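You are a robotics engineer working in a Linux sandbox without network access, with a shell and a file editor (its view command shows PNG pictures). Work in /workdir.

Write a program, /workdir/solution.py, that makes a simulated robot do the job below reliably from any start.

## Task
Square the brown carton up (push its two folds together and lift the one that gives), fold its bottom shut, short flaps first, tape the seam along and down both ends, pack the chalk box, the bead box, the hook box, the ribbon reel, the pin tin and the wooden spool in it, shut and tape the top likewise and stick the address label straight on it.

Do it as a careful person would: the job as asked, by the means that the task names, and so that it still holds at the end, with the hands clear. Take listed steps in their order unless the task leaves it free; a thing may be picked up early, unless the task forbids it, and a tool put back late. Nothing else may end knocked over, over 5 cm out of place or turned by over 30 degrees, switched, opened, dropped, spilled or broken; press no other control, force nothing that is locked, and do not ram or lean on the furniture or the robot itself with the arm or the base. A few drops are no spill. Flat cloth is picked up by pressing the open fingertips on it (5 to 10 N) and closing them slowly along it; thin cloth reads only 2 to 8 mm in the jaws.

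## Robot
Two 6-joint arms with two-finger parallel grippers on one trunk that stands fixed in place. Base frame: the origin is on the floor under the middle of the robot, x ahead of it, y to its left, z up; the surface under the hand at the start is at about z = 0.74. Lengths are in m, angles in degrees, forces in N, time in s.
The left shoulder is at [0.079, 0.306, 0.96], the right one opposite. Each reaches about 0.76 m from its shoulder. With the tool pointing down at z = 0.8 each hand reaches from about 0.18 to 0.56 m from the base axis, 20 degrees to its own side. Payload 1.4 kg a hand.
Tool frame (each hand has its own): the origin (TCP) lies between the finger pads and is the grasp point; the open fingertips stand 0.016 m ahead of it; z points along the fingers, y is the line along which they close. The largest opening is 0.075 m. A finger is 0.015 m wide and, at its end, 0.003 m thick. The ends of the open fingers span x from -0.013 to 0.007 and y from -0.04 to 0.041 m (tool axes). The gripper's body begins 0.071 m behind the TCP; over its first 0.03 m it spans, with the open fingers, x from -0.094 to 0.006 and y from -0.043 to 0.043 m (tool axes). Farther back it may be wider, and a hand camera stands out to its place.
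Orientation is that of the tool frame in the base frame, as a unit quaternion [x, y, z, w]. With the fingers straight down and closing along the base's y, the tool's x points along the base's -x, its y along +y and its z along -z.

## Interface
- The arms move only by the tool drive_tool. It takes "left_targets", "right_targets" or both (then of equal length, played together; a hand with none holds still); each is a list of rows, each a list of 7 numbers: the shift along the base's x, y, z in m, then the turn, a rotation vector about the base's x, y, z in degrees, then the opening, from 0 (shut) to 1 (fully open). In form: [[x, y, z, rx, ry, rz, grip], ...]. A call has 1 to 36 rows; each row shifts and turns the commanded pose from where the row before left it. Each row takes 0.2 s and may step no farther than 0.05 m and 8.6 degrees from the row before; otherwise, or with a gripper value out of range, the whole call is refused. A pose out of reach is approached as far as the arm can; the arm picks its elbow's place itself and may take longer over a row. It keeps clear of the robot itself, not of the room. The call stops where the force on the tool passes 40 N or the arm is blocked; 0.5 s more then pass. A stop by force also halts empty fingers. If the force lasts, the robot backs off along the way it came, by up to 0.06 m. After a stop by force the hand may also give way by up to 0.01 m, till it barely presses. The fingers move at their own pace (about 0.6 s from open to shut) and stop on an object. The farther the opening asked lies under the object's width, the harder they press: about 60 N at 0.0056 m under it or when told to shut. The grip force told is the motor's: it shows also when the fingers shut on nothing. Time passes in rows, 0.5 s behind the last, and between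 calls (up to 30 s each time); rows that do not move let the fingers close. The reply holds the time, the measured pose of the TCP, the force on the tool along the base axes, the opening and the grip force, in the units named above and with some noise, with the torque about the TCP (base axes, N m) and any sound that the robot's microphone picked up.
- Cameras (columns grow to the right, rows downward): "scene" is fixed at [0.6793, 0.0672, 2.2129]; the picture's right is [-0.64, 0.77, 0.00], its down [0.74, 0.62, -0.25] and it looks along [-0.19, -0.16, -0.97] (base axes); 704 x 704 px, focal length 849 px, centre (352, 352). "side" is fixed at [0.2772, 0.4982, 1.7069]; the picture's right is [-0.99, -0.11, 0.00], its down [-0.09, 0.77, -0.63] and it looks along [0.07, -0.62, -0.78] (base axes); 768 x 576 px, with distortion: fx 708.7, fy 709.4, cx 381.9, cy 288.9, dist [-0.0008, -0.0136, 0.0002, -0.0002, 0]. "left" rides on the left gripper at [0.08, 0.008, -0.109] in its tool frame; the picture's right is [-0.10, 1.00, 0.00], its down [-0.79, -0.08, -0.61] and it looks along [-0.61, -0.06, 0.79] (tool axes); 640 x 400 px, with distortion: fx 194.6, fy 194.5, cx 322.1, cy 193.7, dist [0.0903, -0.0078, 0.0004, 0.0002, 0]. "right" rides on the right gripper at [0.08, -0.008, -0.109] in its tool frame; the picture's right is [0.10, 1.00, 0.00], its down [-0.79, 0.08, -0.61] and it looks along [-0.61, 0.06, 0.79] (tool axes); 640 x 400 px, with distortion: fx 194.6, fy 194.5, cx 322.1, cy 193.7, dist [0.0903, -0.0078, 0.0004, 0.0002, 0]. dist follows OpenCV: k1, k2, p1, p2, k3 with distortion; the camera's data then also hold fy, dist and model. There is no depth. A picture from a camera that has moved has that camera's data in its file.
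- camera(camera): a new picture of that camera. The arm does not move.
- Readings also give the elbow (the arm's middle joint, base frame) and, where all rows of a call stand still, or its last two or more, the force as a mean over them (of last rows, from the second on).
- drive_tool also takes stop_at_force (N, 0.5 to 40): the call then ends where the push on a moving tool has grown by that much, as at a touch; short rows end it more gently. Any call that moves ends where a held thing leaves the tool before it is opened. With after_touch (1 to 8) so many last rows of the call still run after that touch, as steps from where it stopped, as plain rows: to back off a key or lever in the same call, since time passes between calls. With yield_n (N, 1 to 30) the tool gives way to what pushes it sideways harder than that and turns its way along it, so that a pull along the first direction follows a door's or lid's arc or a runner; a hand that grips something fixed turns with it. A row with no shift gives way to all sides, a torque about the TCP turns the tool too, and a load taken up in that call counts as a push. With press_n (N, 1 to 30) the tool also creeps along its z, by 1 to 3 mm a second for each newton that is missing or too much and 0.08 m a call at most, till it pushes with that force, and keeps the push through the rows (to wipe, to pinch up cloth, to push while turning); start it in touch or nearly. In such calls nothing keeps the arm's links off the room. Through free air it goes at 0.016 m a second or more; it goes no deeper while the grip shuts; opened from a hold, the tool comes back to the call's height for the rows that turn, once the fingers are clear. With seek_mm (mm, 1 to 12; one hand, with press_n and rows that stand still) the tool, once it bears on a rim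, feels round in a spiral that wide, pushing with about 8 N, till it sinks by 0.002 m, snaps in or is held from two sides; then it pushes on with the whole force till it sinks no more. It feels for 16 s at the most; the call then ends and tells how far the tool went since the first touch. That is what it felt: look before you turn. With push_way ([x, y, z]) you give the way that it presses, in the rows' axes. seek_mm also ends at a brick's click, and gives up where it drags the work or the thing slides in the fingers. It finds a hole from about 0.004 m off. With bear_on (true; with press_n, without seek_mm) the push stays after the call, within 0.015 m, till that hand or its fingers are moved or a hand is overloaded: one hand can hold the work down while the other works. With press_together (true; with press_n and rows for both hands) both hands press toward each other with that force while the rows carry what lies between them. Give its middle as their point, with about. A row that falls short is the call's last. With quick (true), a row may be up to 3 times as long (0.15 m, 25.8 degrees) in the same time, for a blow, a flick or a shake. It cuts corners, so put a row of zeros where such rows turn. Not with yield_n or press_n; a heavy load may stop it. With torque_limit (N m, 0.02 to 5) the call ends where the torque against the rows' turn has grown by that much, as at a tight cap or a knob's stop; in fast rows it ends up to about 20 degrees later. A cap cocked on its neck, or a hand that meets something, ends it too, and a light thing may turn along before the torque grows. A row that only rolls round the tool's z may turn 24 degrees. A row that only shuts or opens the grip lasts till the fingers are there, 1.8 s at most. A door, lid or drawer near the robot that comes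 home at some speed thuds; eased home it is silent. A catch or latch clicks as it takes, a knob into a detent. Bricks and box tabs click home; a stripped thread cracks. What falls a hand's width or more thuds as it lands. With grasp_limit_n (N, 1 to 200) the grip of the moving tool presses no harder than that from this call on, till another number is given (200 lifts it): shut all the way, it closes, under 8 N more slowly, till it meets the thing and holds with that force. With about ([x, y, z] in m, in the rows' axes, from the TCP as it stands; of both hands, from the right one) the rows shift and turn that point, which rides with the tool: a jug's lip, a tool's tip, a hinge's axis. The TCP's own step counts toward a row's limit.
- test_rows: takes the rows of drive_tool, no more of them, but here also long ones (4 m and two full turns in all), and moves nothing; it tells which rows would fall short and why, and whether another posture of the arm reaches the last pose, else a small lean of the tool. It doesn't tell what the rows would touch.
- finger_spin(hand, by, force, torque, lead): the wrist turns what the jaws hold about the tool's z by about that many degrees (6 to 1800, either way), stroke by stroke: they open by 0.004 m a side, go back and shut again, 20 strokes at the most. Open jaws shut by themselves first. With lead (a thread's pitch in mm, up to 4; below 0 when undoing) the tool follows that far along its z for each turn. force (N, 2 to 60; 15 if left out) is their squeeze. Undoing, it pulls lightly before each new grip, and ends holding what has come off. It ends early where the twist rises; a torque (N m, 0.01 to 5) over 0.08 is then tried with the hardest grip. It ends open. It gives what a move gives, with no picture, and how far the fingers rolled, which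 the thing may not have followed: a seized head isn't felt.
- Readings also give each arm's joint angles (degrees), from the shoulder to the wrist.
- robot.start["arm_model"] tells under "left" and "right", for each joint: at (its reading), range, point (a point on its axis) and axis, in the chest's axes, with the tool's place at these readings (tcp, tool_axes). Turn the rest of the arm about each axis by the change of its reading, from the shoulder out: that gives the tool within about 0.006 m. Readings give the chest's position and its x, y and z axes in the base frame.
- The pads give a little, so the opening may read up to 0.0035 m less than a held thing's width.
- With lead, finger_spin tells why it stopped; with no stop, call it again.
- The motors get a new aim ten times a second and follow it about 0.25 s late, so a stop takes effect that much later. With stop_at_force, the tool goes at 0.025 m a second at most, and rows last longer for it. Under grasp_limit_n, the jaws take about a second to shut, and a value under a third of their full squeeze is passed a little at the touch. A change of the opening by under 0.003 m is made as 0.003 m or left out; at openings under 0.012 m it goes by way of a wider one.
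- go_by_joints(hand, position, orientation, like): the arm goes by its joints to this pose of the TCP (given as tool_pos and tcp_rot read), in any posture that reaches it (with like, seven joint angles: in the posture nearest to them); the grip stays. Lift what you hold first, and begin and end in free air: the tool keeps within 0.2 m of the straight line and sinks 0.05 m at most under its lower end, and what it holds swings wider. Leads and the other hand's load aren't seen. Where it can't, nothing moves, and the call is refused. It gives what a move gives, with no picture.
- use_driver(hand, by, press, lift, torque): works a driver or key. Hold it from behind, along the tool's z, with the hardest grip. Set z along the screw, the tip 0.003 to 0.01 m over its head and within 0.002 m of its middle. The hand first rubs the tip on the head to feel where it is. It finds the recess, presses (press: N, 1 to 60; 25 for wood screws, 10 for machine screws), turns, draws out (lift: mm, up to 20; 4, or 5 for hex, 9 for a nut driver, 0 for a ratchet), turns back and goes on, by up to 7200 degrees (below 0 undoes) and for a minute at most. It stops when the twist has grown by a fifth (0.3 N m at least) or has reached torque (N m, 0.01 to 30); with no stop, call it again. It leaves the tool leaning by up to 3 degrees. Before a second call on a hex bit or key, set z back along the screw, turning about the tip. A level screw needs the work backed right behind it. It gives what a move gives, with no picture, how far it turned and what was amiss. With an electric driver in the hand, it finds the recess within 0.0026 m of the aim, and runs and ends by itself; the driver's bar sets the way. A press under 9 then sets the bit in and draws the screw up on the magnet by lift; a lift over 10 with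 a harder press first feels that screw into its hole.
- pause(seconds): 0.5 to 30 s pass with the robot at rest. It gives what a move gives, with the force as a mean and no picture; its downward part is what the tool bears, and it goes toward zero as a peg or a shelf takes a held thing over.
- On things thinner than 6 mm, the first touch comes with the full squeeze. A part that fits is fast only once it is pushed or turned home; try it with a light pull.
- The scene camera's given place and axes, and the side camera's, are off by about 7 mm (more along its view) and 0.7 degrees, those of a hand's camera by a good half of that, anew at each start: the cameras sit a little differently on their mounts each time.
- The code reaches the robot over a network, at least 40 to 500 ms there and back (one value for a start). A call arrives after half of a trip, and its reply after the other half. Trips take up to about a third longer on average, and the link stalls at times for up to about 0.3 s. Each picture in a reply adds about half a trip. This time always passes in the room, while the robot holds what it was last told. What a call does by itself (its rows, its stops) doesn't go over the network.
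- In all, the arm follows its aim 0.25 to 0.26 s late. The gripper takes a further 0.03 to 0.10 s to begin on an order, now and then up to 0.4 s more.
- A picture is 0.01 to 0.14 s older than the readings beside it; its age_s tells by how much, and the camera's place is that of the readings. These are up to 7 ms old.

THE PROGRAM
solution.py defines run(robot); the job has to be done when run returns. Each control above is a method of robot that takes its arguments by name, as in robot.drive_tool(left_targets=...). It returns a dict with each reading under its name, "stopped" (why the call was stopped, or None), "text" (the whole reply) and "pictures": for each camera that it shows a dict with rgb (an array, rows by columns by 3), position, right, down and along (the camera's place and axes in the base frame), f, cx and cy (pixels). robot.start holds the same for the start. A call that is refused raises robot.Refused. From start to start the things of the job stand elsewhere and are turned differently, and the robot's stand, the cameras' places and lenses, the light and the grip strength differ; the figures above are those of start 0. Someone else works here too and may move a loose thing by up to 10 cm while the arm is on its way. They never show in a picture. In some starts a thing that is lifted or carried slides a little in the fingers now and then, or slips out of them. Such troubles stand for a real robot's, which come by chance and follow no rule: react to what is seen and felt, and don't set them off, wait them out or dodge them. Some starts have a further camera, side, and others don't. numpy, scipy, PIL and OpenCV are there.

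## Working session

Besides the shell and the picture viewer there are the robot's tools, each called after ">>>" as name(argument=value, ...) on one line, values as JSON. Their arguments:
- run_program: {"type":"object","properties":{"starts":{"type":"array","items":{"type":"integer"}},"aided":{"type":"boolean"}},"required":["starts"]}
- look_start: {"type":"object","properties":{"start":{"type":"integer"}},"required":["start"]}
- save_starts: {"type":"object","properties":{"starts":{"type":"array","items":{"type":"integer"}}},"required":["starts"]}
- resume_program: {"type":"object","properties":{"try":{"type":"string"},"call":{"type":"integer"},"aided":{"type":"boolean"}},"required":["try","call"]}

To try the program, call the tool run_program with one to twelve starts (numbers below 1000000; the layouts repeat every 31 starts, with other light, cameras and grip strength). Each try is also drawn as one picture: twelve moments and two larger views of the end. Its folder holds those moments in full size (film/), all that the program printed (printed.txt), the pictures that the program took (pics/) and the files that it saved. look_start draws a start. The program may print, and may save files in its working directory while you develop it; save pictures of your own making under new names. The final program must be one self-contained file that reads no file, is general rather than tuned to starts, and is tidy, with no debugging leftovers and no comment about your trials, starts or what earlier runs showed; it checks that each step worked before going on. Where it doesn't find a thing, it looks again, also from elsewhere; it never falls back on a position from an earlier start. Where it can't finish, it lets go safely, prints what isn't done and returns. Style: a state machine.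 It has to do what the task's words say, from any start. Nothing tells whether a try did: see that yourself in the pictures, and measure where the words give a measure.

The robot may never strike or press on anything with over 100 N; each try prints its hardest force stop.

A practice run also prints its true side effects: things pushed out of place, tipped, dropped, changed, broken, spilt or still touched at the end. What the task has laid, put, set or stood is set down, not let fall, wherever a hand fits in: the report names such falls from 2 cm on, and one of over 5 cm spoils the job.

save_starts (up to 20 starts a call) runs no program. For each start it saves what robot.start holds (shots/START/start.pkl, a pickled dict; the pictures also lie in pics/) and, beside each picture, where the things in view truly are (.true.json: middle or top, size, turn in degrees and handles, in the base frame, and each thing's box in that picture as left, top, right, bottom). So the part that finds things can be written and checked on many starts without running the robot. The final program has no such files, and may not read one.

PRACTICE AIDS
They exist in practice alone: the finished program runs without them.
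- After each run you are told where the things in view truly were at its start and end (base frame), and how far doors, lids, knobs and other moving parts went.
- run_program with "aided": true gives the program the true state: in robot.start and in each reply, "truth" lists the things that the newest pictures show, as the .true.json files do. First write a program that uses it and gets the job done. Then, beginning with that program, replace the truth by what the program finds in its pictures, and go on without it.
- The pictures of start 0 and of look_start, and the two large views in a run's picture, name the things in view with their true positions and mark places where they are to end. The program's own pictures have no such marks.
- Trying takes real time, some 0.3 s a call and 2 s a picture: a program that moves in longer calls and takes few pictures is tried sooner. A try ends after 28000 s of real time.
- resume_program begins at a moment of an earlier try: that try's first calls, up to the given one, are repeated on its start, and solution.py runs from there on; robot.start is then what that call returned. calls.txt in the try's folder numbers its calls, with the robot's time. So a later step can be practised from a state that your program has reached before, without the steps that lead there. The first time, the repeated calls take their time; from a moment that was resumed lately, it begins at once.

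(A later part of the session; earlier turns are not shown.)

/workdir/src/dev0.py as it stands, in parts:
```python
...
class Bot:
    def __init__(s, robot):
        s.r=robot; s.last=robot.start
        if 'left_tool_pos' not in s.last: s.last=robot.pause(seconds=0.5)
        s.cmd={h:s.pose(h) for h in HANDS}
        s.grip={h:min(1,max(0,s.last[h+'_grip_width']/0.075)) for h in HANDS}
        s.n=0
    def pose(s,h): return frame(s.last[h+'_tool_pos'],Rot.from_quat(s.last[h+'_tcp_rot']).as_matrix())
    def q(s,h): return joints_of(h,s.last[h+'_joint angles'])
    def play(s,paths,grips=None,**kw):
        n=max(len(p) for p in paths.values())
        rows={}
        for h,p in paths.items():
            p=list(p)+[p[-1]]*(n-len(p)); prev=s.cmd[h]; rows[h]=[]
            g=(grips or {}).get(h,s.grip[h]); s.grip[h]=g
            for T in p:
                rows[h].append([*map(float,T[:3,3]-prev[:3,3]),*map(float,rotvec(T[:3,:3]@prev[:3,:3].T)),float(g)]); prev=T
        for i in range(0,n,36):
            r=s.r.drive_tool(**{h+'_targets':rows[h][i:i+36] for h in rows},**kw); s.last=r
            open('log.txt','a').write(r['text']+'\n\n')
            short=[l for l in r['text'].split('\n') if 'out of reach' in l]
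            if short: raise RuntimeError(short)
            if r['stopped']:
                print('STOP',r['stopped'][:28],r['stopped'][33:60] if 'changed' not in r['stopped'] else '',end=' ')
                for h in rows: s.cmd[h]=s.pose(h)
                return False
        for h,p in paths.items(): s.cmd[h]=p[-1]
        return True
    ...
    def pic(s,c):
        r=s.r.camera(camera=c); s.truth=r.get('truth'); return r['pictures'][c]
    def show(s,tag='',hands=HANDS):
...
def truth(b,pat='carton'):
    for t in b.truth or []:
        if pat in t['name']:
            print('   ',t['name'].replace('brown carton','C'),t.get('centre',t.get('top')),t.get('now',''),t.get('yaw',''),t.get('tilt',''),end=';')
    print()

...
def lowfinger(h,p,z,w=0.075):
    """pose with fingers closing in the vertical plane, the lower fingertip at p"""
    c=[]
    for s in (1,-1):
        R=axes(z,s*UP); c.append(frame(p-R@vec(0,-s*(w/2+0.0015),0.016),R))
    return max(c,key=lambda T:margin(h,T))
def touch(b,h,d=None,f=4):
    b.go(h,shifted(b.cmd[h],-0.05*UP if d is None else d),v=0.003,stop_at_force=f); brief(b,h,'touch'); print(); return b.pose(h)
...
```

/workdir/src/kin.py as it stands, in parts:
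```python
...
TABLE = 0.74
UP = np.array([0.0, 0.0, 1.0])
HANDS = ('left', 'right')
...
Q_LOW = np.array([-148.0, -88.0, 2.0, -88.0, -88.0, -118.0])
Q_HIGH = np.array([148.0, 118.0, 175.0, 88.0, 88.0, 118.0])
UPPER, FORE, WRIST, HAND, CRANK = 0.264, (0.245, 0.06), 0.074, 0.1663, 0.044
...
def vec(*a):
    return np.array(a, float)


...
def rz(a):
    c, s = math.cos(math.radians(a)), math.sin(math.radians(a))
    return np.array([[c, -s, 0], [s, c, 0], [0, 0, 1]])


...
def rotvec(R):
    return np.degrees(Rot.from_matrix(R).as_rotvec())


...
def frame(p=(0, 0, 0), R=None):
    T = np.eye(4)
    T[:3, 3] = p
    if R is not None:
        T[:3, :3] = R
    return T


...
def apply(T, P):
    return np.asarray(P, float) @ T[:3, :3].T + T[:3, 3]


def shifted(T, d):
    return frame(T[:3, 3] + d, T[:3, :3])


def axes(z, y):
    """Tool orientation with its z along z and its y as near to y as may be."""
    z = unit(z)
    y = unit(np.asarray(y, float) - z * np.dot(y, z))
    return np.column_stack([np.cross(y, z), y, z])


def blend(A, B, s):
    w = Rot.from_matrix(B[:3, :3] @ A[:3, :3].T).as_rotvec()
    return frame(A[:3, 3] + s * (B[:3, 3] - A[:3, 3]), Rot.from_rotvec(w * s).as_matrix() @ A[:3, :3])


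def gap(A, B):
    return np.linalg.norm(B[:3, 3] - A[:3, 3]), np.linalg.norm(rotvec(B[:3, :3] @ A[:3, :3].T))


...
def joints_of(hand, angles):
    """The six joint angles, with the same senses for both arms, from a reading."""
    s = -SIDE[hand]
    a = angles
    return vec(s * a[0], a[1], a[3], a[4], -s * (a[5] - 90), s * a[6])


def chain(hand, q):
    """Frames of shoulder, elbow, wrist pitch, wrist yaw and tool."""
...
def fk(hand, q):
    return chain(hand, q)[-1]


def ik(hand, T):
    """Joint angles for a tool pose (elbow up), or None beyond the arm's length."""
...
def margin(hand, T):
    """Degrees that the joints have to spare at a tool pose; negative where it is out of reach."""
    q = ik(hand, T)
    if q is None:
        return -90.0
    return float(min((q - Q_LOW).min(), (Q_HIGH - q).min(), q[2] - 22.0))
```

```bash
cd /workdir
cat > src/body.py <<'E'
from kin import *


# ---------------------------------------------------------------- room and clearances

class Block:
    """A box in the room, given by the frame of its middle and its half sizes."""

    def __init__(self, T, half):
        self.T, self.half = T, np.asarray(half, float)

    def distance(self, P):
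        d = np.abs((P - self.T[:3, 3]) @ self.T[:3, :3]) - self.half
        return np.linalg.norm(np.maximum(d, 0), axis=1) + np.minimum(d.max(axis=1), 0)


def standing(p, yaw, size):
    """A box of the given size that stands on the table at p."""
    return Block(frame((p[0], p[1], TABLE + size[2] / 2), rz(yaw)), np.asarray(size) / 2)


PLATFORM = Block(frame((-0.1, 0, 0.8)), (0.235, 0.47, 0.105))
FINGER = np.array([[0.0, 0.0015, 0.012, 0.004], [-0.002, 0.002, 0.0, 0.005], [-0.004, 0.003, -0.016, 0.007],
                   [-0.004, 0.006, -0.036, 0.009], [-0.026, 0.005, -0.04, 0.009], [-0.007, 0.011, -0.06, 0.013],
                   [-0.034, 0.011, -0.06, 0.013], [-0.062, 0.008, -0.066, 0.011], [-0.087, 0.004, -0.073, 0.01]])
PALM = np.array([[x, y, -0.089, 0.021] for x in (-0.013, -0.044, -0.075) for y in (-0.025, 0.025)]
                + [[-0.044, 0, -0.118, 0.032], [-0.044, 0, -0.15, 0.033], [0.0, 0, -0.108, 0.01],
                   [0.03, 0, -0.113, 0.01], [0.055, 0, -0.118, 0.01], [0.089, 0, -0.126, 0.028]])
TIPS = 6


def hand_balls(opening):
    """Balls (x, y, z, radius) that fill the hand; the first TIPS of them are the finger ends."""
    pairs = [row * (1, s, 1, 1) + (0, s * opening / 2, 0, 0) for row in FINGER for s in (1, -1)]
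    return np.vstack([pairs, PALM])


def arm_balls(hand, q, shape):
    """Balls of the hand's shape and of the arm's links in the base frame."""
    shoulder, elbow, pitch, yaw, tool = chain(hand, q)
    s, e, p = shoulder[:3, 3], elbow[:3, 3], pitch[:3, 3]
    bend = apply(elbow, (0.04, 0, FORE[1]))
    links = [(*yaw[:3, 3], 0.036), (*apply(yaw, (0, 0, 0.058)), 0.038), (*p, 0.043)]
    links += [(*(p + (bend - p) * t), 0.036) for t in (0.25, 0.5, 0.75, 1.0)]
    links += [(*e, 0.052)] + [(*(s + (e - s) * t), 0.04) for t in (0.75, 0.5, 0.25)] + [(*s, 0.058)]
    return np.vstack([np.column_stack([apply(tool, shape[:, :3]), shape[:, 3]]), links])


def room_gap(balls, blocks):
    """The least distance between the balls and the table or any of the blocks."""
    P, r = balls[:, :3], balls[:, 3]
    return min([(P[:, 2] - r).min() - TABLE] + [(b.distance(P) - r).min() for b in blocks])


def self_gap(balls):
    """The least distance between an arm's outer part and the platform or its own upper arm."""
    outer, upper = balls[:-9], balls[-3:]
    return min((PLATFORM.distance(outer[:, :3]) - outer[:, 3]).min(), arms_gap(outer, upper))


def arms_gap(a, b):
    d = np.linalg.norm(a[:, None, :3] - b[None, :, :3], axis=2)
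    return (d - a[:, None, 3] - b[None, :, 3]).min()


def comfort(hand, T, opening, blocks=(), other=None, load=None):
    """How well a pose can be taken: the least of the spare joint angle (degrees) and the gaps (mm).

    The finger ends are left out of the gaps to the room, as they are meant to touch."""
    m = margin(hand, T)
    if m < 0:
        return m - 30
    shape = hand_balls(opening) if load is None else np.vstack([hand_balls(opening), load])
    balls = arm_balls(hand, ik(hand, T), shape)
    gaps = [self_gap(balls) - 0.01, room_gap(balls[2 * TIPS:], blocks)]
    if other is not None:
        gaps.append(arms_gap(balls, other) - 0.02)
    return min(m, 1000 * min(gaps))
E
cat > src/motion.py <<'E'
from body import *


# ---------------------------------------------------------------- moving the arms

OPEN = 0.075
PARK = {'left': vec(25, -12, 95, 70, 0, 0), 'right': vec(5, -25, 85, 70, 0, 0)}


class Trouble(Exception):
    """A step did not go as it should."""


def between(A, B, step=0.03, turn_step=7.0):
    """Poses on the straight way from A to B, without A."""
    d, a = gap(A, B)
    n = max(1, math.ceil(max(d / step, a / turn_step) - 1e-6))
    return [blend(A, B, (i + 1) / n) for i in range(n)]


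def by_joints(hand, qa, qb, step=0.036, turn_step=7.5):
    """Poses on the way from one set of joint angles to another, without the first."""
    n = max(1, int(np.abs(qb - qa).max() / turn_step))
    while True:
        poses = [fk(hand, qa + (qb - qa) * i / n) for i in range(n + 1)]
        steps = np.array([gap(a, b) for a, b in zip(poses, poses[1:])]).max(axis=0)
        over = max(steps[0] / step, steps[1] / turn_step)
        if over <= 1:
            return poses[1:]
        n = max(n + 1, int(n * over))


def other(hand):
    return HANDS[1 - HANDS.index(hand)]


class Arms:
    """Drives the two arms and keeps track of what they were told."""

    def __init__(self, robot):
        self.robot = robot
        self.last = robot.pause(seconds=0.5)
        self.cmd = {h: self.pose(h) for h in HANDS}
        self.opening = {h: min(OPEN, self.width(h)) for h in HANDS}
        self.load = {h: None for h in HANDS}
        self.rng = np.random.default_rng(1)

    def pose(self, hand):
        return frame(self.last[hand + '_tool_pos'], Rot.from_quat(self.last[hand + '_tcp_rot']).as_matrix())

    def width(self, hand):
        return self.last[hand + '_grip_width']

    def force(self, hand):
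        return np.array(self.last[hand + '_force'], float)

    def joints(self, hand):
        return joints_of(hand, self.last[hand + '_joint angles'])

    def shape(self, hand):
        balls = hand_balls(max(self.opening[hand], self.width(hand)))
        return balls if self.load[hand] is None else np.vstack([balls, self.load[hand]])

    def balls(self, hand):
        return arm_balls(hand, self.joints(hand), self.shape(hand))

    def play(self, paths, openings=None, **options):
        """Runs through the poses of one or both hands. Returns why it stopped early, or None."""
        n = max(len(p) for p in paths.values())
        paths = {h: [self.cmd[h]] + list(p) + [p[-1]] * (n - len(p)) for h, p in paths.items()}
        self.opening.update(openings or {})
        for i in range(0, n, 36):
            rows = {}
            for h, p in paths.items():
                part = p[i:i + 37]
                rows[h + '_targets'] = [
                    [*map(float, B[:3, 3] - A[:3, 3]), *map(float, rotvec(B[:3, :3] @ A[:3, :3].T)),
                     float(np.clip(self.opening[h] / OPEN, 0, 1))] for A, B in zip(part, part[1:])]
            self.last = self.robot.drive_tool(**rows, **options)
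            LOG(self.last)
            short = [line for line in self.last['text'].split('\n') if 'out of reach' in line]
            stop = self.last['stopped'] or (short and short[0])
            if stop:
                for h in paths:
                    self.cmd[h] = self.pose(h)
                return stop
            for h, p in paths.items():
                self.cmd[h] = p[min(i + 36, n)]
        return None

    def run(self, paths, openings=None, **options):
        stop = self.play(paths, openings, **options)
        if stop:
            raise Trouble(stop)

    def line(self, hand, T, step=0.02, opening=None, **options):
        self.run({hand: between(self.cmd[hand], T, step)}, None if opening is None else {hand: opening}, **options)

    def shift(self, hand, d, step=0.02, **options):
        self.line(hand, shifted(self.cmd[hand], d), step, **options)

    def grip(self, hand, opening, **options):
        self.run({hand: [self.cmd[hand]]}, {hand: opening}, **options)

    def settle(self, hand, T, rounds=2, within=0.002):
        """Makes up for the sag and friction of the joints till the hand is read at T."""
        for _ in range(rounds):
            now = self.pose(hand)
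            d, w = T[:3, 3] - now[:3, 3], rotvec(T[:3, :3] @ now[:3, :3].T)
            if np.linalg.norm(d) < within and np.linalg.norm(w) < 1.5:
                return
            R = Rot.from_rotvec(np.radians(0.7 * w)).as_matrix() @ self.cmd[hand][:3, :3]
            self.line(hand, frame(self.cmd[hand][:3, 3] + 0.8 * d, R), 0.006)

    def feel(self, hand, d, force=4.0):
        """Moves by d till something is touched. Tells whether anything was."""
        stop = self.play({hand: between(self.cmd[hand], shifted(self.cmd[hand], d), 0.003)}, stop_at_force=force)
        if stop and 'out of reach' in stop:
            raise Trouble(stop)
        return bool(stop)

    def route(self, hand, goal, blocks):
        """Joint angles on a clear way to the goal."""
        start, shape, beside = self.joints(hand), self.shape(hand), self.balls(other(hand))

        def room(q):
            balls = arm_balls(hand, q, shape)
            return min(room_gap(balls, blocks), self_gap(balls), arms_gap(balls, beside) - 0.015)

        ends = [(q, room(q)) for q in (start, goal)]
        weights = vec(1, 1, 0.8, 0.5, 0.4, 0.25)

        def far(a, b):
            return np.linalg.norm((a - b) * weights)

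        def clear(a, b):
            n = int(far(a, b) / 2.0) + 1
            for i in sorted(range(1, n + 1), key=lambda k: -(k & -k)):
                q = a + (b - a) * i / n
                if room(q) < min([0.035] + [min(g, 0.035) - 0.004 + 0.001 * far(q, e) for e, g in ends]):
                    return False
            return True

        if clear(start, goal):
            return [start, goal]
        low, high = Q_LOW + 8, Q_HIGH - 8
        low[2] = 30
        trees = [[(start, None)], [(goal, None)]]

        def trace(tree, i):
            return [] if i is None else trace(tree, tree[i][1]) + [tree[i][0]]

        for k in range(1500):
            tree, opposite = trees[k % 2], trees[1 - k % 2]
            i = self.rng.integers(len(tree)) if k > 60 else 0
            q = tree[i][0] + self.rng.normal(size=6) * vec(12, 10, 14, 16, 18, 25) * self.rng.uniform(0.3, 1.6)
            q = np.clip(q + vec(0, -9, -3, 0, 0, 0), low, high)
            if not clear(tree[i][0], q):
                continue
            tree.append((q, i))
            for j in np.argsort([far(q, node[0]) for node in opposite])[:2]:
                if clear(q, opposite[j][0]):
                    way = trace(tree, len(tree) - 1) + trace(opposite, j)[::-1]
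                    way = way[::-1] if k % 2 else way
                    short = [way.pop(0)]
                    while way:
                        m = next((m for m in range(len(way) - 1, 0, -1) if clear(short[-1], way[m])), 0)
                        short.append(way[m])
                        way = way[m + 1:]
                    return short
        raise Trouble('no clear way for the %s arm' % hand)

    def travel(self, hand, T, blocks, opening=None, step=0.036):
        """Takes a hand to T through free air."""
        if margin(hand, T) < 0:
            raise Trouble('a pose is out of the reach of the %s arm' % hand)
        if opening is not None:
            self.opening[hand] = opening
        way = self.route(hand, ik(hand, T), blocks)
        poses = between(self.cmd[hand], fk(hand, way[0]), step)[:-1]
        for a, b in zip(way, way[1:]):
            poses += by_joints(hand, a, b, step, 7.0 * step / 0.036)
        path = [self.cmd[hand]]
        for P in poses + [T]:
            path += between(path[-1], P, 0.045, 8.2)
        self.run({hand: path[1:]})

    def park(self, hand, blocks):
        self.travel(hand, fk(hand, PARK[hand]), blocks)


def LOG(reply):
    open('log.txt', 'a').write(reply['text'] + '\n\n')
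E
cat > src/dev.py <<'E'
from motion import *
TIP=vec(0,0,0.016)
def aim(az,pitch): return rz(az)@vec(math.cos(math.radians(pitch)),0,-math.sin(math.radians(pitch)))
def brief(a,h,tag=''):
    print(tag,h[0],np.round(a.pose(h)[:3,3],3),'err',np.round((a.pose(h)[:3,3]-a.cmd[h][:3,3])*1000).astype(int),'F',a.last[h+'_force'],'w',a.width(h))
class Eye:
    def __init__(s,robot): s.r=robot; s.t={}
    def pic(s,c):
        r=s.r.camera(camera=c); s.new={t['name'].replace('brown carton','C'):t for t in r.get('truth') or []}; s.t.update(s.new); return r['pictures'][c]
    def state(s,*cams):
        n={}
        for c in cams: s.pic(c); n.update(s.new)
        o=[]
        for k,t in sorted(n.items()):
            if k=='C' or 'gun' in k or 'label'==k[-5:]: o.append('%s %s y%s t%s'%(k,t['centre'],t.get('yaw'),t.get('tilt')))
            elif 'now' in t: o.append('%s %s'%(k[2:].replace(' flap','').replace(' bottom','B').replace(' top','T').replace(' wall','W'),t['now']))
        print(' | '.join(o)); return n
def gun_pose(p,s,beta):
    u=-(s*math.cos(math.radians(beta))+UP*math.sin(math.radians(beta))); v=-s*math.sin(math.radians(beta))+UP*math.cos(math.radians(beta))
    return frame(p,np.column_stack([u,v,np.cross(u,v)]))
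def gun_grasp(tau,flip,u=0.04):
    t=math.radians(tau); return frame((u-0.231,0.035,0),axes(vec(math.sin(t),0,-math.cos(t)),vec(0,-1 if flip else 1,0)))
E
python3 - <<'E'
import sys,time; sys.path.insert(0,'/workdir/src')
from dev import *
# known body contacts
import dev0
T=dev0.lowfinger('left',vec(0,0,0),aim(-15,42)); T[:3,3]=(0.303,-0.147,0.782)
print(self_gap(arm_balls('left',ik('left',T),hand_balls(0.075))))
for h in HANDS: print(np.round(fk(h,PARK[h])[:3,3],2),np.round(fk(h,PARK[h])[:3,2],2), self_gap(arm_balls(h,PARK[h],hand_balls(0.075))))
def flip_poses(K0,K1,n=4):
    out=[]
    for i in range(n+1):
        K=blend(K0,K1,i/n); out.append(K)
    return out
def squeeze_pose(side,gamma,phi,sign):
    n=vec(-side,0,0); r=vec(0,math.cos(math.radians(phi)),math.sin(math.radians(phi)))
    z=n*math.cos(math.radians(gamma))+r*math.sin(math.radians(gamma))
    return frame(vec(side*0.1135,0,0)-0.016*z,axes(z,sign*np.cross(n,r)))
t=time.time()
for cx,cy in ((0.45,-0.2),(0.40,-0.1),(0.45,-0.28),(0.5,-0.2)):
  for y0,y1 in ((-95,-95),(-90,-65),(-65,-65),(-65,-90),(-110,-80)):
    e=rz(y0)@vec(1,0,0); f=np.cross(UP,e); K0=frame((cx,cy,0.818),np.column_stack([e,-UP,f]))
    e=rz(y1)@vec(1,0,0); f=np.cross(UP,e); K1=frame((cx,cy,0.865),np.column_stack([e,-f,-UP]))
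    Ks=[K0]+[frame((cx,cy,0.90),K[:3,:3]) for K in flip_poses(K0,K1,3)]+[K1]
    res=[]
    for h,side in (('left',-1),('right',1)):
        best=(-999,)
        for g in (25,40,55):
            for phi in range(0,360,15):
                for s in (1,-1):
                    G=squeeze_pose(side,g,phi,s); sc=99
                    for K in Ks:
                        sc=min(sc,comfort(h,K@G,0.055))
                        if sc<best[0]: break
                    if sc>best[0]: best=(round(sc),g,phi,s)
        res.append(best)
    print(cx,cy,y0,y1,res)
print(time.time()-t)
E
```

```text
0.001238033767726833
[0.31 0.41 1.07] [ 0.41  0.19 -0.89] 0.08457329343047887
[ 0.31 -0.28  1.19] [ 0.76  0.07 -0.64] 0.10693068602595118
0.45 -0.2 -95 -95 [(21, 25, 60, 1), (-31, 55, 75, -1)]
0.45 -0.2 -90 -65 [(40, 55, 60, 1), (-73, 55, 90, 1)]
0.45 -0.2 -65 -65 [(36, 55, 60, 1), (-62, 55, 90, 1)]
0.45 -0.2 -65 -90 [(17, 25, 45, 1), (3, 55, 90, -1)]
0.45 -0.2 -110 -80 [(36, 40, 60, 1), (-66, 40, 90, -1)]
0.4 -0.1 -95 -95 [(8, 40, 60, 1), (10, 25, 75, -1)]
0.4 -0.1 -90 -65 [(34, 55, 45, 1), (-52, 55, 75, -1)]
0.4 -0.1 -65 -65 [(34, 55, 45, 1), (-41, 40, 90, -1)]
0.4 -0.1 -65 -90 [(8, 25, 30, 1), (13, 55, 75, -1)]
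0.4 -0.1 -110 -80 [(29, 40, 60, 1), (-48, 40, 60, -1)]
0.45 -0.28 -95 -95 [(16, 25, 75, 1), (-36, 40, 90, -1)]
0.45 -0.28 -90 -65 [(41, 40, 45, 1), (-97, 55, 105, 1)]
0.45 -0.28 -65 -65 [(41, 40, 45, 1), (-116, 55, 105, 1)]
0.45 -0.28 -65 -90 [(27, 25, 60, 1), (-59, 55, 75, -1)]
0.45 -0.28 -110 -80 [(38, 25, 60, 1), (-87, 55, 90, 1)]
0.5 -0.2 -95 -95 [(13, 25, 75, 1), (-37, 40, 90, -1)]
0.5 -0.2 -90 -65 [(35, 25, 45, 1), (-81, 55, 105, 1)]
0.5 -0.2 -65 -65 [(37, 40, 60, 1), (-87, 55, 105, 1)]
0.5 -0.2 -65 -90 [(12, 25, 60, 1), (4, 55, 90, -1)]
0.5 -0.2 -110 -80 [(30, 25, 75, 1), (-78, 55, 90, 1)]
1.077864408493042
```

```bash
cd /workdir; ls -la . src tools; ls runs | tail -8
```

```text
.:
total 44
drwxr-xr-x  9 agent agent 4096 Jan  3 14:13 .
drwxr-xr-x 22 root  root  4096 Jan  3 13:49 ..
drwxr-xr-x  2 agent agent 4096 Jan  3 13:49 pics
drwxr-xr-x 26 agent agent 4096 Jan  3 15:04 runs
drwxr-xr-x 33 agent agent 4096 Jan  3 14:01 shots
-rw-r--r--  1 agent agent  865 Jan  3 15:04 solution.py
drwxr-xr-x  3 agent agent 4096 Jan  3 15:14 src
drwxr-xr-x  3 agent agent 4096 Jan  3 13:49 start0
drwxr-xr-x  2 agent agent 4096 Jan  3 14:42 tools
drwxr-xr-x  2 agent agent 4096 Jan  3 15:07 v

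src:
total 44
drwxr-xr-x 3 agent agent 4096 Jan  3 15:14 .
drwxr-xr-x 9 agent agent 4096 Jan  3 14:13 ..
drwxr-xr-x 2 agent agent 4096 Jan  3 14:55 __pycache__
-rw-r--r-- 1 agent agent 3524 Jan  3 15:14 body.py
-rw-r--r-- 1 agent agent 1367 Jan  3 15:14 dev.py
-rw-r--r-- 1 agent agent 5926 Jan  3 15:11 dev0.py
-rw-r--r-- 1 agent agent 4176 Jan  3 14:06 kin.py
-rw-r--r-- 1 agent agent 7871 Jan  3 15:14 motion.py

tools:
total 24
drwxr-xr-x 2 agent agent 4096 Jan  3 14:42 .
drwxr-xr-x 9 agent agent 4096 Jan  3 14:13 ..
-rwxr-xr-x 1 agent agent  294 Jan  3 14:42 last.sh
-rw-r--r-- 1 agent agent  740 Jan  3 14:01 mont.py
-rw-r--r-- 1 agent agent 1608 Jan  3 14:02 ortho.py
-rw-r--r-- 1 agent agent  667 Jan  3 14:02 tab.py
019_start16
020_start16
021_start16
022_start16
023_start16
024_start16
025_start16
026_start16
```

```bash
cd /workdir; cat src/kin.py src/body.py
```

```text
import math
import numpy as np
import cv2
from scipy.spatial.transform import Rotation as Rot

TABLE = 0.74
UP = np.array([0.0, 0.0, 1.0])
HANDS = ('left', 'right')
SIDE = {'left': 1.0, 'right': -1.0}
Q_LOW = np.array([-148.0, -88.0, 2.0, -88.0, -88.0, -118.0])
Q_HIGH = np.array([148.0, 118.0, 175.0, 88.0, 88.0, 118.0])
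UPPER, FORE, WRIST, HAND, CRANK = 0.264, (0.245, 0.06), 0.074, 0.1663, 0.044
TOOL_IN_WRIST = np.array([[0.0, 0.0, 1.0], [0.0, 1.0, 0.0], [-1.0, 0.0, 0.0]])


def vec(*a):
    return np.array(a, float)


def unit(v):
    v = np.asarray(v, float)
    return v / np.linalg.norm(v)


def rx(a):
    c, s = math.cos(math.radians(a)), math.sin(math.radians(a))
    return np.array([[1, 0, 0], [0, c, -s], [0, s, c]])


def ry(a):
    c, s = math.cos(math.radians(a)), math.sin(math.radians(a))
    return np.array([[c, 0, s], [0, 1, 0], [-s, 0, c]])


def rz(a):
    c, s = math.cos(math.radians(a)), math.sin(math.radians(a))
    return np.array([[c, -s, 0], [s, c, 0], [0, 0, 1]])


def turn(axis, angle):
    return Rot.from_rotvec(unit(axis) * math.radians(angle)).as_matrix()


def rotvec(R):
    return np.degrees(Rot.from_matrix(R).as_rotvec())


def wrap(a, period=360.0):
    return (a + period / 2) % period - period / 2


def frame(p=(0, 0, 0), R=None):
    T = np.eye(4)
    T[:3, 3] = p
    if R is not None:
        T[:3, :3] = R
    return T


def inv(T):
    return frame(-T[:3, :3].T @ T[:3, 3], T[:3, :3].T)


def apply(T, P):
    return np.asarray(P, float) @ T[:3, :3].T + T[:3, 3]


def shifted(T, d):
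    return frame(T[:3, 3] + d, T[:3, :3])


def axes(z, y):
    """Tool orientation with its z along z and its y as near to y as may be."""
    z = unit(z)
    y = unit(np.asarray(y, float) - z * np.dot(y, z))
    return np.column_stack([np.cross(y, z), y, z])


def blend(A, B, s):
    w = Rot.from_matrix(B[:3, :3] @ A[:3, :3].T).as_rotvec()
    return frame(A[:3, 3] + s * (B[:3, 3] - A[:3, 3]), Rot.from_rotvec(w * s).as_matrix() @ A[:3, :3])


def gap(A, B):
    return np.linalg.norm(B[:3, 3] - A[:3, 3]), np.linalg.norm(rotvec(B[:3, :3] @ A[:3, :3].T))


def arm_base(hand):
    return vec(0.06, 0.3 * SIDE[hand], 0.96)


def joints_of(hand, angles):
    """The six joint angles, with the same senses for both arms, from a reading."""
    s = -SIDE[hand]
    a = angles
    return vec(s * a[0], a[1], a[3], a[4], -s * (a[5] - 90), s * a[6])


def chain(hand, q):
    """Frames of shoulder, elbow, wrist pitch, wrist yaw and tool."""
    shoulder = frame(arm_base(hand), rz(q[0])) @ frame((0.02, 0, 0), ry(q[1]))
    elbow = shoulder @ frame((0, 0, UPPER), ry(q[2] - 90))
    pitch = elbow @ frame((FORE[0], 0, FORE[1]), ry(q[3]))
    yaw = pitch @ frame((WRIST, 0, 0), rz(q[4]))
    tool = yaw @ frame(R=rx(q[5])) @ frame((HAND, 0, -CRANK), TOOL_IN_WRIST)
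    return shoulder, elbow, pitch, yaw, tool


def fk(hand, q):
    return chain(hand, q)[-1]


def ik(hand, T):
    """Joint angles for a tool pose (elbow up), or None beyond the arm's length."""
    R = T[:3, :3]
    w = T[:3, 3] - HAND * R[:, 2] - CRANK * R[:, 0] - arm_base(hand)
    q1 = math.degrees(math.atan2(w[1], w[0]))
    M = rz(-q1) @ R @ TOOL_IN_WRIST.T
    q5 = math.degrees(math.asin(max(-1.0, min(1.0, M[1, 0]))))
    pitch = math.atan2(-M[2, 0], M[0, 0])
    if pitch < -math.pi / 2:
        pitch += 2 * math.pi
    N = rz(-q5) @ ry(-math.degrees(pitch)) @ M
    q6 = math.degrees(math.atan2(N[2, 1], N[1, 1]))
    r = math.hypot(w[0], w[1]) - 0.02 - WRIST * math.cos(pitch)
    z = w[2] + WRIST * math.sin(pitch)
    fore = math.hypot(*FORE)
    c = (r * r + z * z - UPPER ** 2 - fore ** 2) / (2 * UPPER * fore)
    if abs(c) > 1:
        return None
    bend = math.acos(c)
    q2 = math.degrees(math.atan2(r, z) - math.atan2(fore * math.sin(bend), UPPER + fore * c))
    q3 = math.degrees(bend + math.atan2(FORE[1], FORE[0]))
    return vec(q1, q2, q3, math.degrees(pitch) - q2 - q3 + 90, q5, q6)


def margin(hand, T):
    """Degrees that the joints have to spare at a tool pose; negative where it is out of reach."""
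    q = ik(hand, T)
    if q is None:
        return -90.0
    return float(min((q - Q_LOW).min(), (Q_HIGH - q).min(), q[2] - 22.0))
from kin import *


# ---------------------------------------------------------------- room and clearances

class Block:
    """A box in the room, given by the frame of its middle and its half sizes."""

    def __init__(self, T, half):
        self.T, self.half = T, np.asarray(half, float)

    def distance(self, P):
        d = np.abs((P - self.T[:3, 3]) @ self.T[:3, :3]) - self.half
        return np.linalg.norm(np.maximum(d, 0), axis=1) + np.minimum(d.max(axis=1), 0)


def standing(p, yaw, size):
    """A box of the given size that stands on the table at p."""
    return Block(frame((p[0], p[1], TABLE + size[2] / 2), rz(yaw)), np.asarray(size) / 2)


PLATFORM = Block(frame((-0.1, 0, 0.8)), (0.235, 0.47, 0.105))
FINGER = np.array([[0.0, 0.0015, 0.012, 0.004], [-0.002, 0.002, 0.0, 0.005], [-0.004, 0.003, -0.016, 0.007],
                   [-0.004, 0.006, -0.036, 0.009], [-0.026, 0.005, -0.04, 0.009], [-0.007, 0.011, -0.06, 0.013],
                   [-0.034, 0.011, -0.06, 0.013], [-0.062, 0.008, -0.066, 0.011], [-0.087, 0.004, -0.073, 0.01]])
PALM = np.array([[x, y, -0.089, 0.021] for x in (-0.013, -0.044, -0.075) for y in (-0.025, 0.025)]
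                + [[-0.044, 0, -0.118, 0.032], [-0.044, 0, -0.15, 0.033], [0.0, 0, -0.108, 0.01],
                   [0.03, 0, -0.113, 0.01], [0.055, 0, -0.118, 0.01], [0.089, 0, -0.126, 0.028]])
TIPS = 6


def hand_balls(opening):
    """Balls (x, y, z, radius) that fill the hand; the first TIPS of them are the finger ends."""
    pairs = [row * (1, s, 1, 1) + (0, s * opening / 2, 0, 0) for row in FINGER for s in (1, -1)]
    return np.vstack([pairs, PALM])


def arm_balls(hand, q, shape):
    """Balls of the hand's shape and of the arm's links in the base frame."""
    shoulder, elbow, pitch, yaw, tool = chain(hand, q)
    s, e, p = shoulder[:3, 3], elbow[:3, 3], pitch[:3, 3]
    bend = apply(elbow, (0.04, 0, FORE[1]))
    links = [(*yaw[:3, 3], 0.036), (*apply(yaw, (0, 0, 0.058)), 0.038), (*p, 0.043)]
    links += [(*(p + (bend - p) * t), 0.036) for t in (0.25, 0.5, 0.75, 1.0)]
    links += [(*e, 0.052)] + [(*(s + (e - s) * t), 0.04) for t in (0.75, 0.5, 0.25)] + [(*s, 0.058)]
    return np.vstack([np.column_stack([apply(tool, shape[:, :3]), shape[:, 3]]), links])


def room_gap(balls, blocks):
    """The least distance between the balls and the table or any of the blocks."""
    P, r = balls[:, :3], balls[:, 3]
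    return min([(P[:, 2] - r).min() - TABLE] + [(b.distance(P) - r).min() for b in blocks])


def self_gap(balls):
    """The least distance between an arm's outer part and the platform or its own upper arm."""
    outer, upper = balls[:-9], balls[-3:]
    return min((PLATFORM.distance(outer[:, :3]) - outer[:, 3]).min(), arms_gap(outer, upper))


def arms_gap(a, b):
    d = np.linalg.norm(a[:, None, :3] - b[None, :, :3], axis=2)
    return (d - a[:, None, 3] - b[None, :, 3]).min()


def comfort(hand, T, opening, blocks=(), other=None, load=None):
    """How well a pose can be taken: the least of the spare joint angle (degrees) and the gaps (mm).

    The finger ends are left out of the gaps to the room, as they are meant to touch."""
    m = margin(hand, T)
    if m < 0:
        return m - 30
    shape = hand_balls(opening) if load is None else np.vstack([hand_balls(opening), load])
    balls = arm_balls(hand, ik(hand, T), shape)
    gaps = [self_gap(balls) - 0.01, room_gap(balls[2 * TIPS:], blocks)]
    if other is not None:
        gaps.append(arms_gap(balls, other) - 0.02)
    return min(m, 1000 * min(gaps))
```

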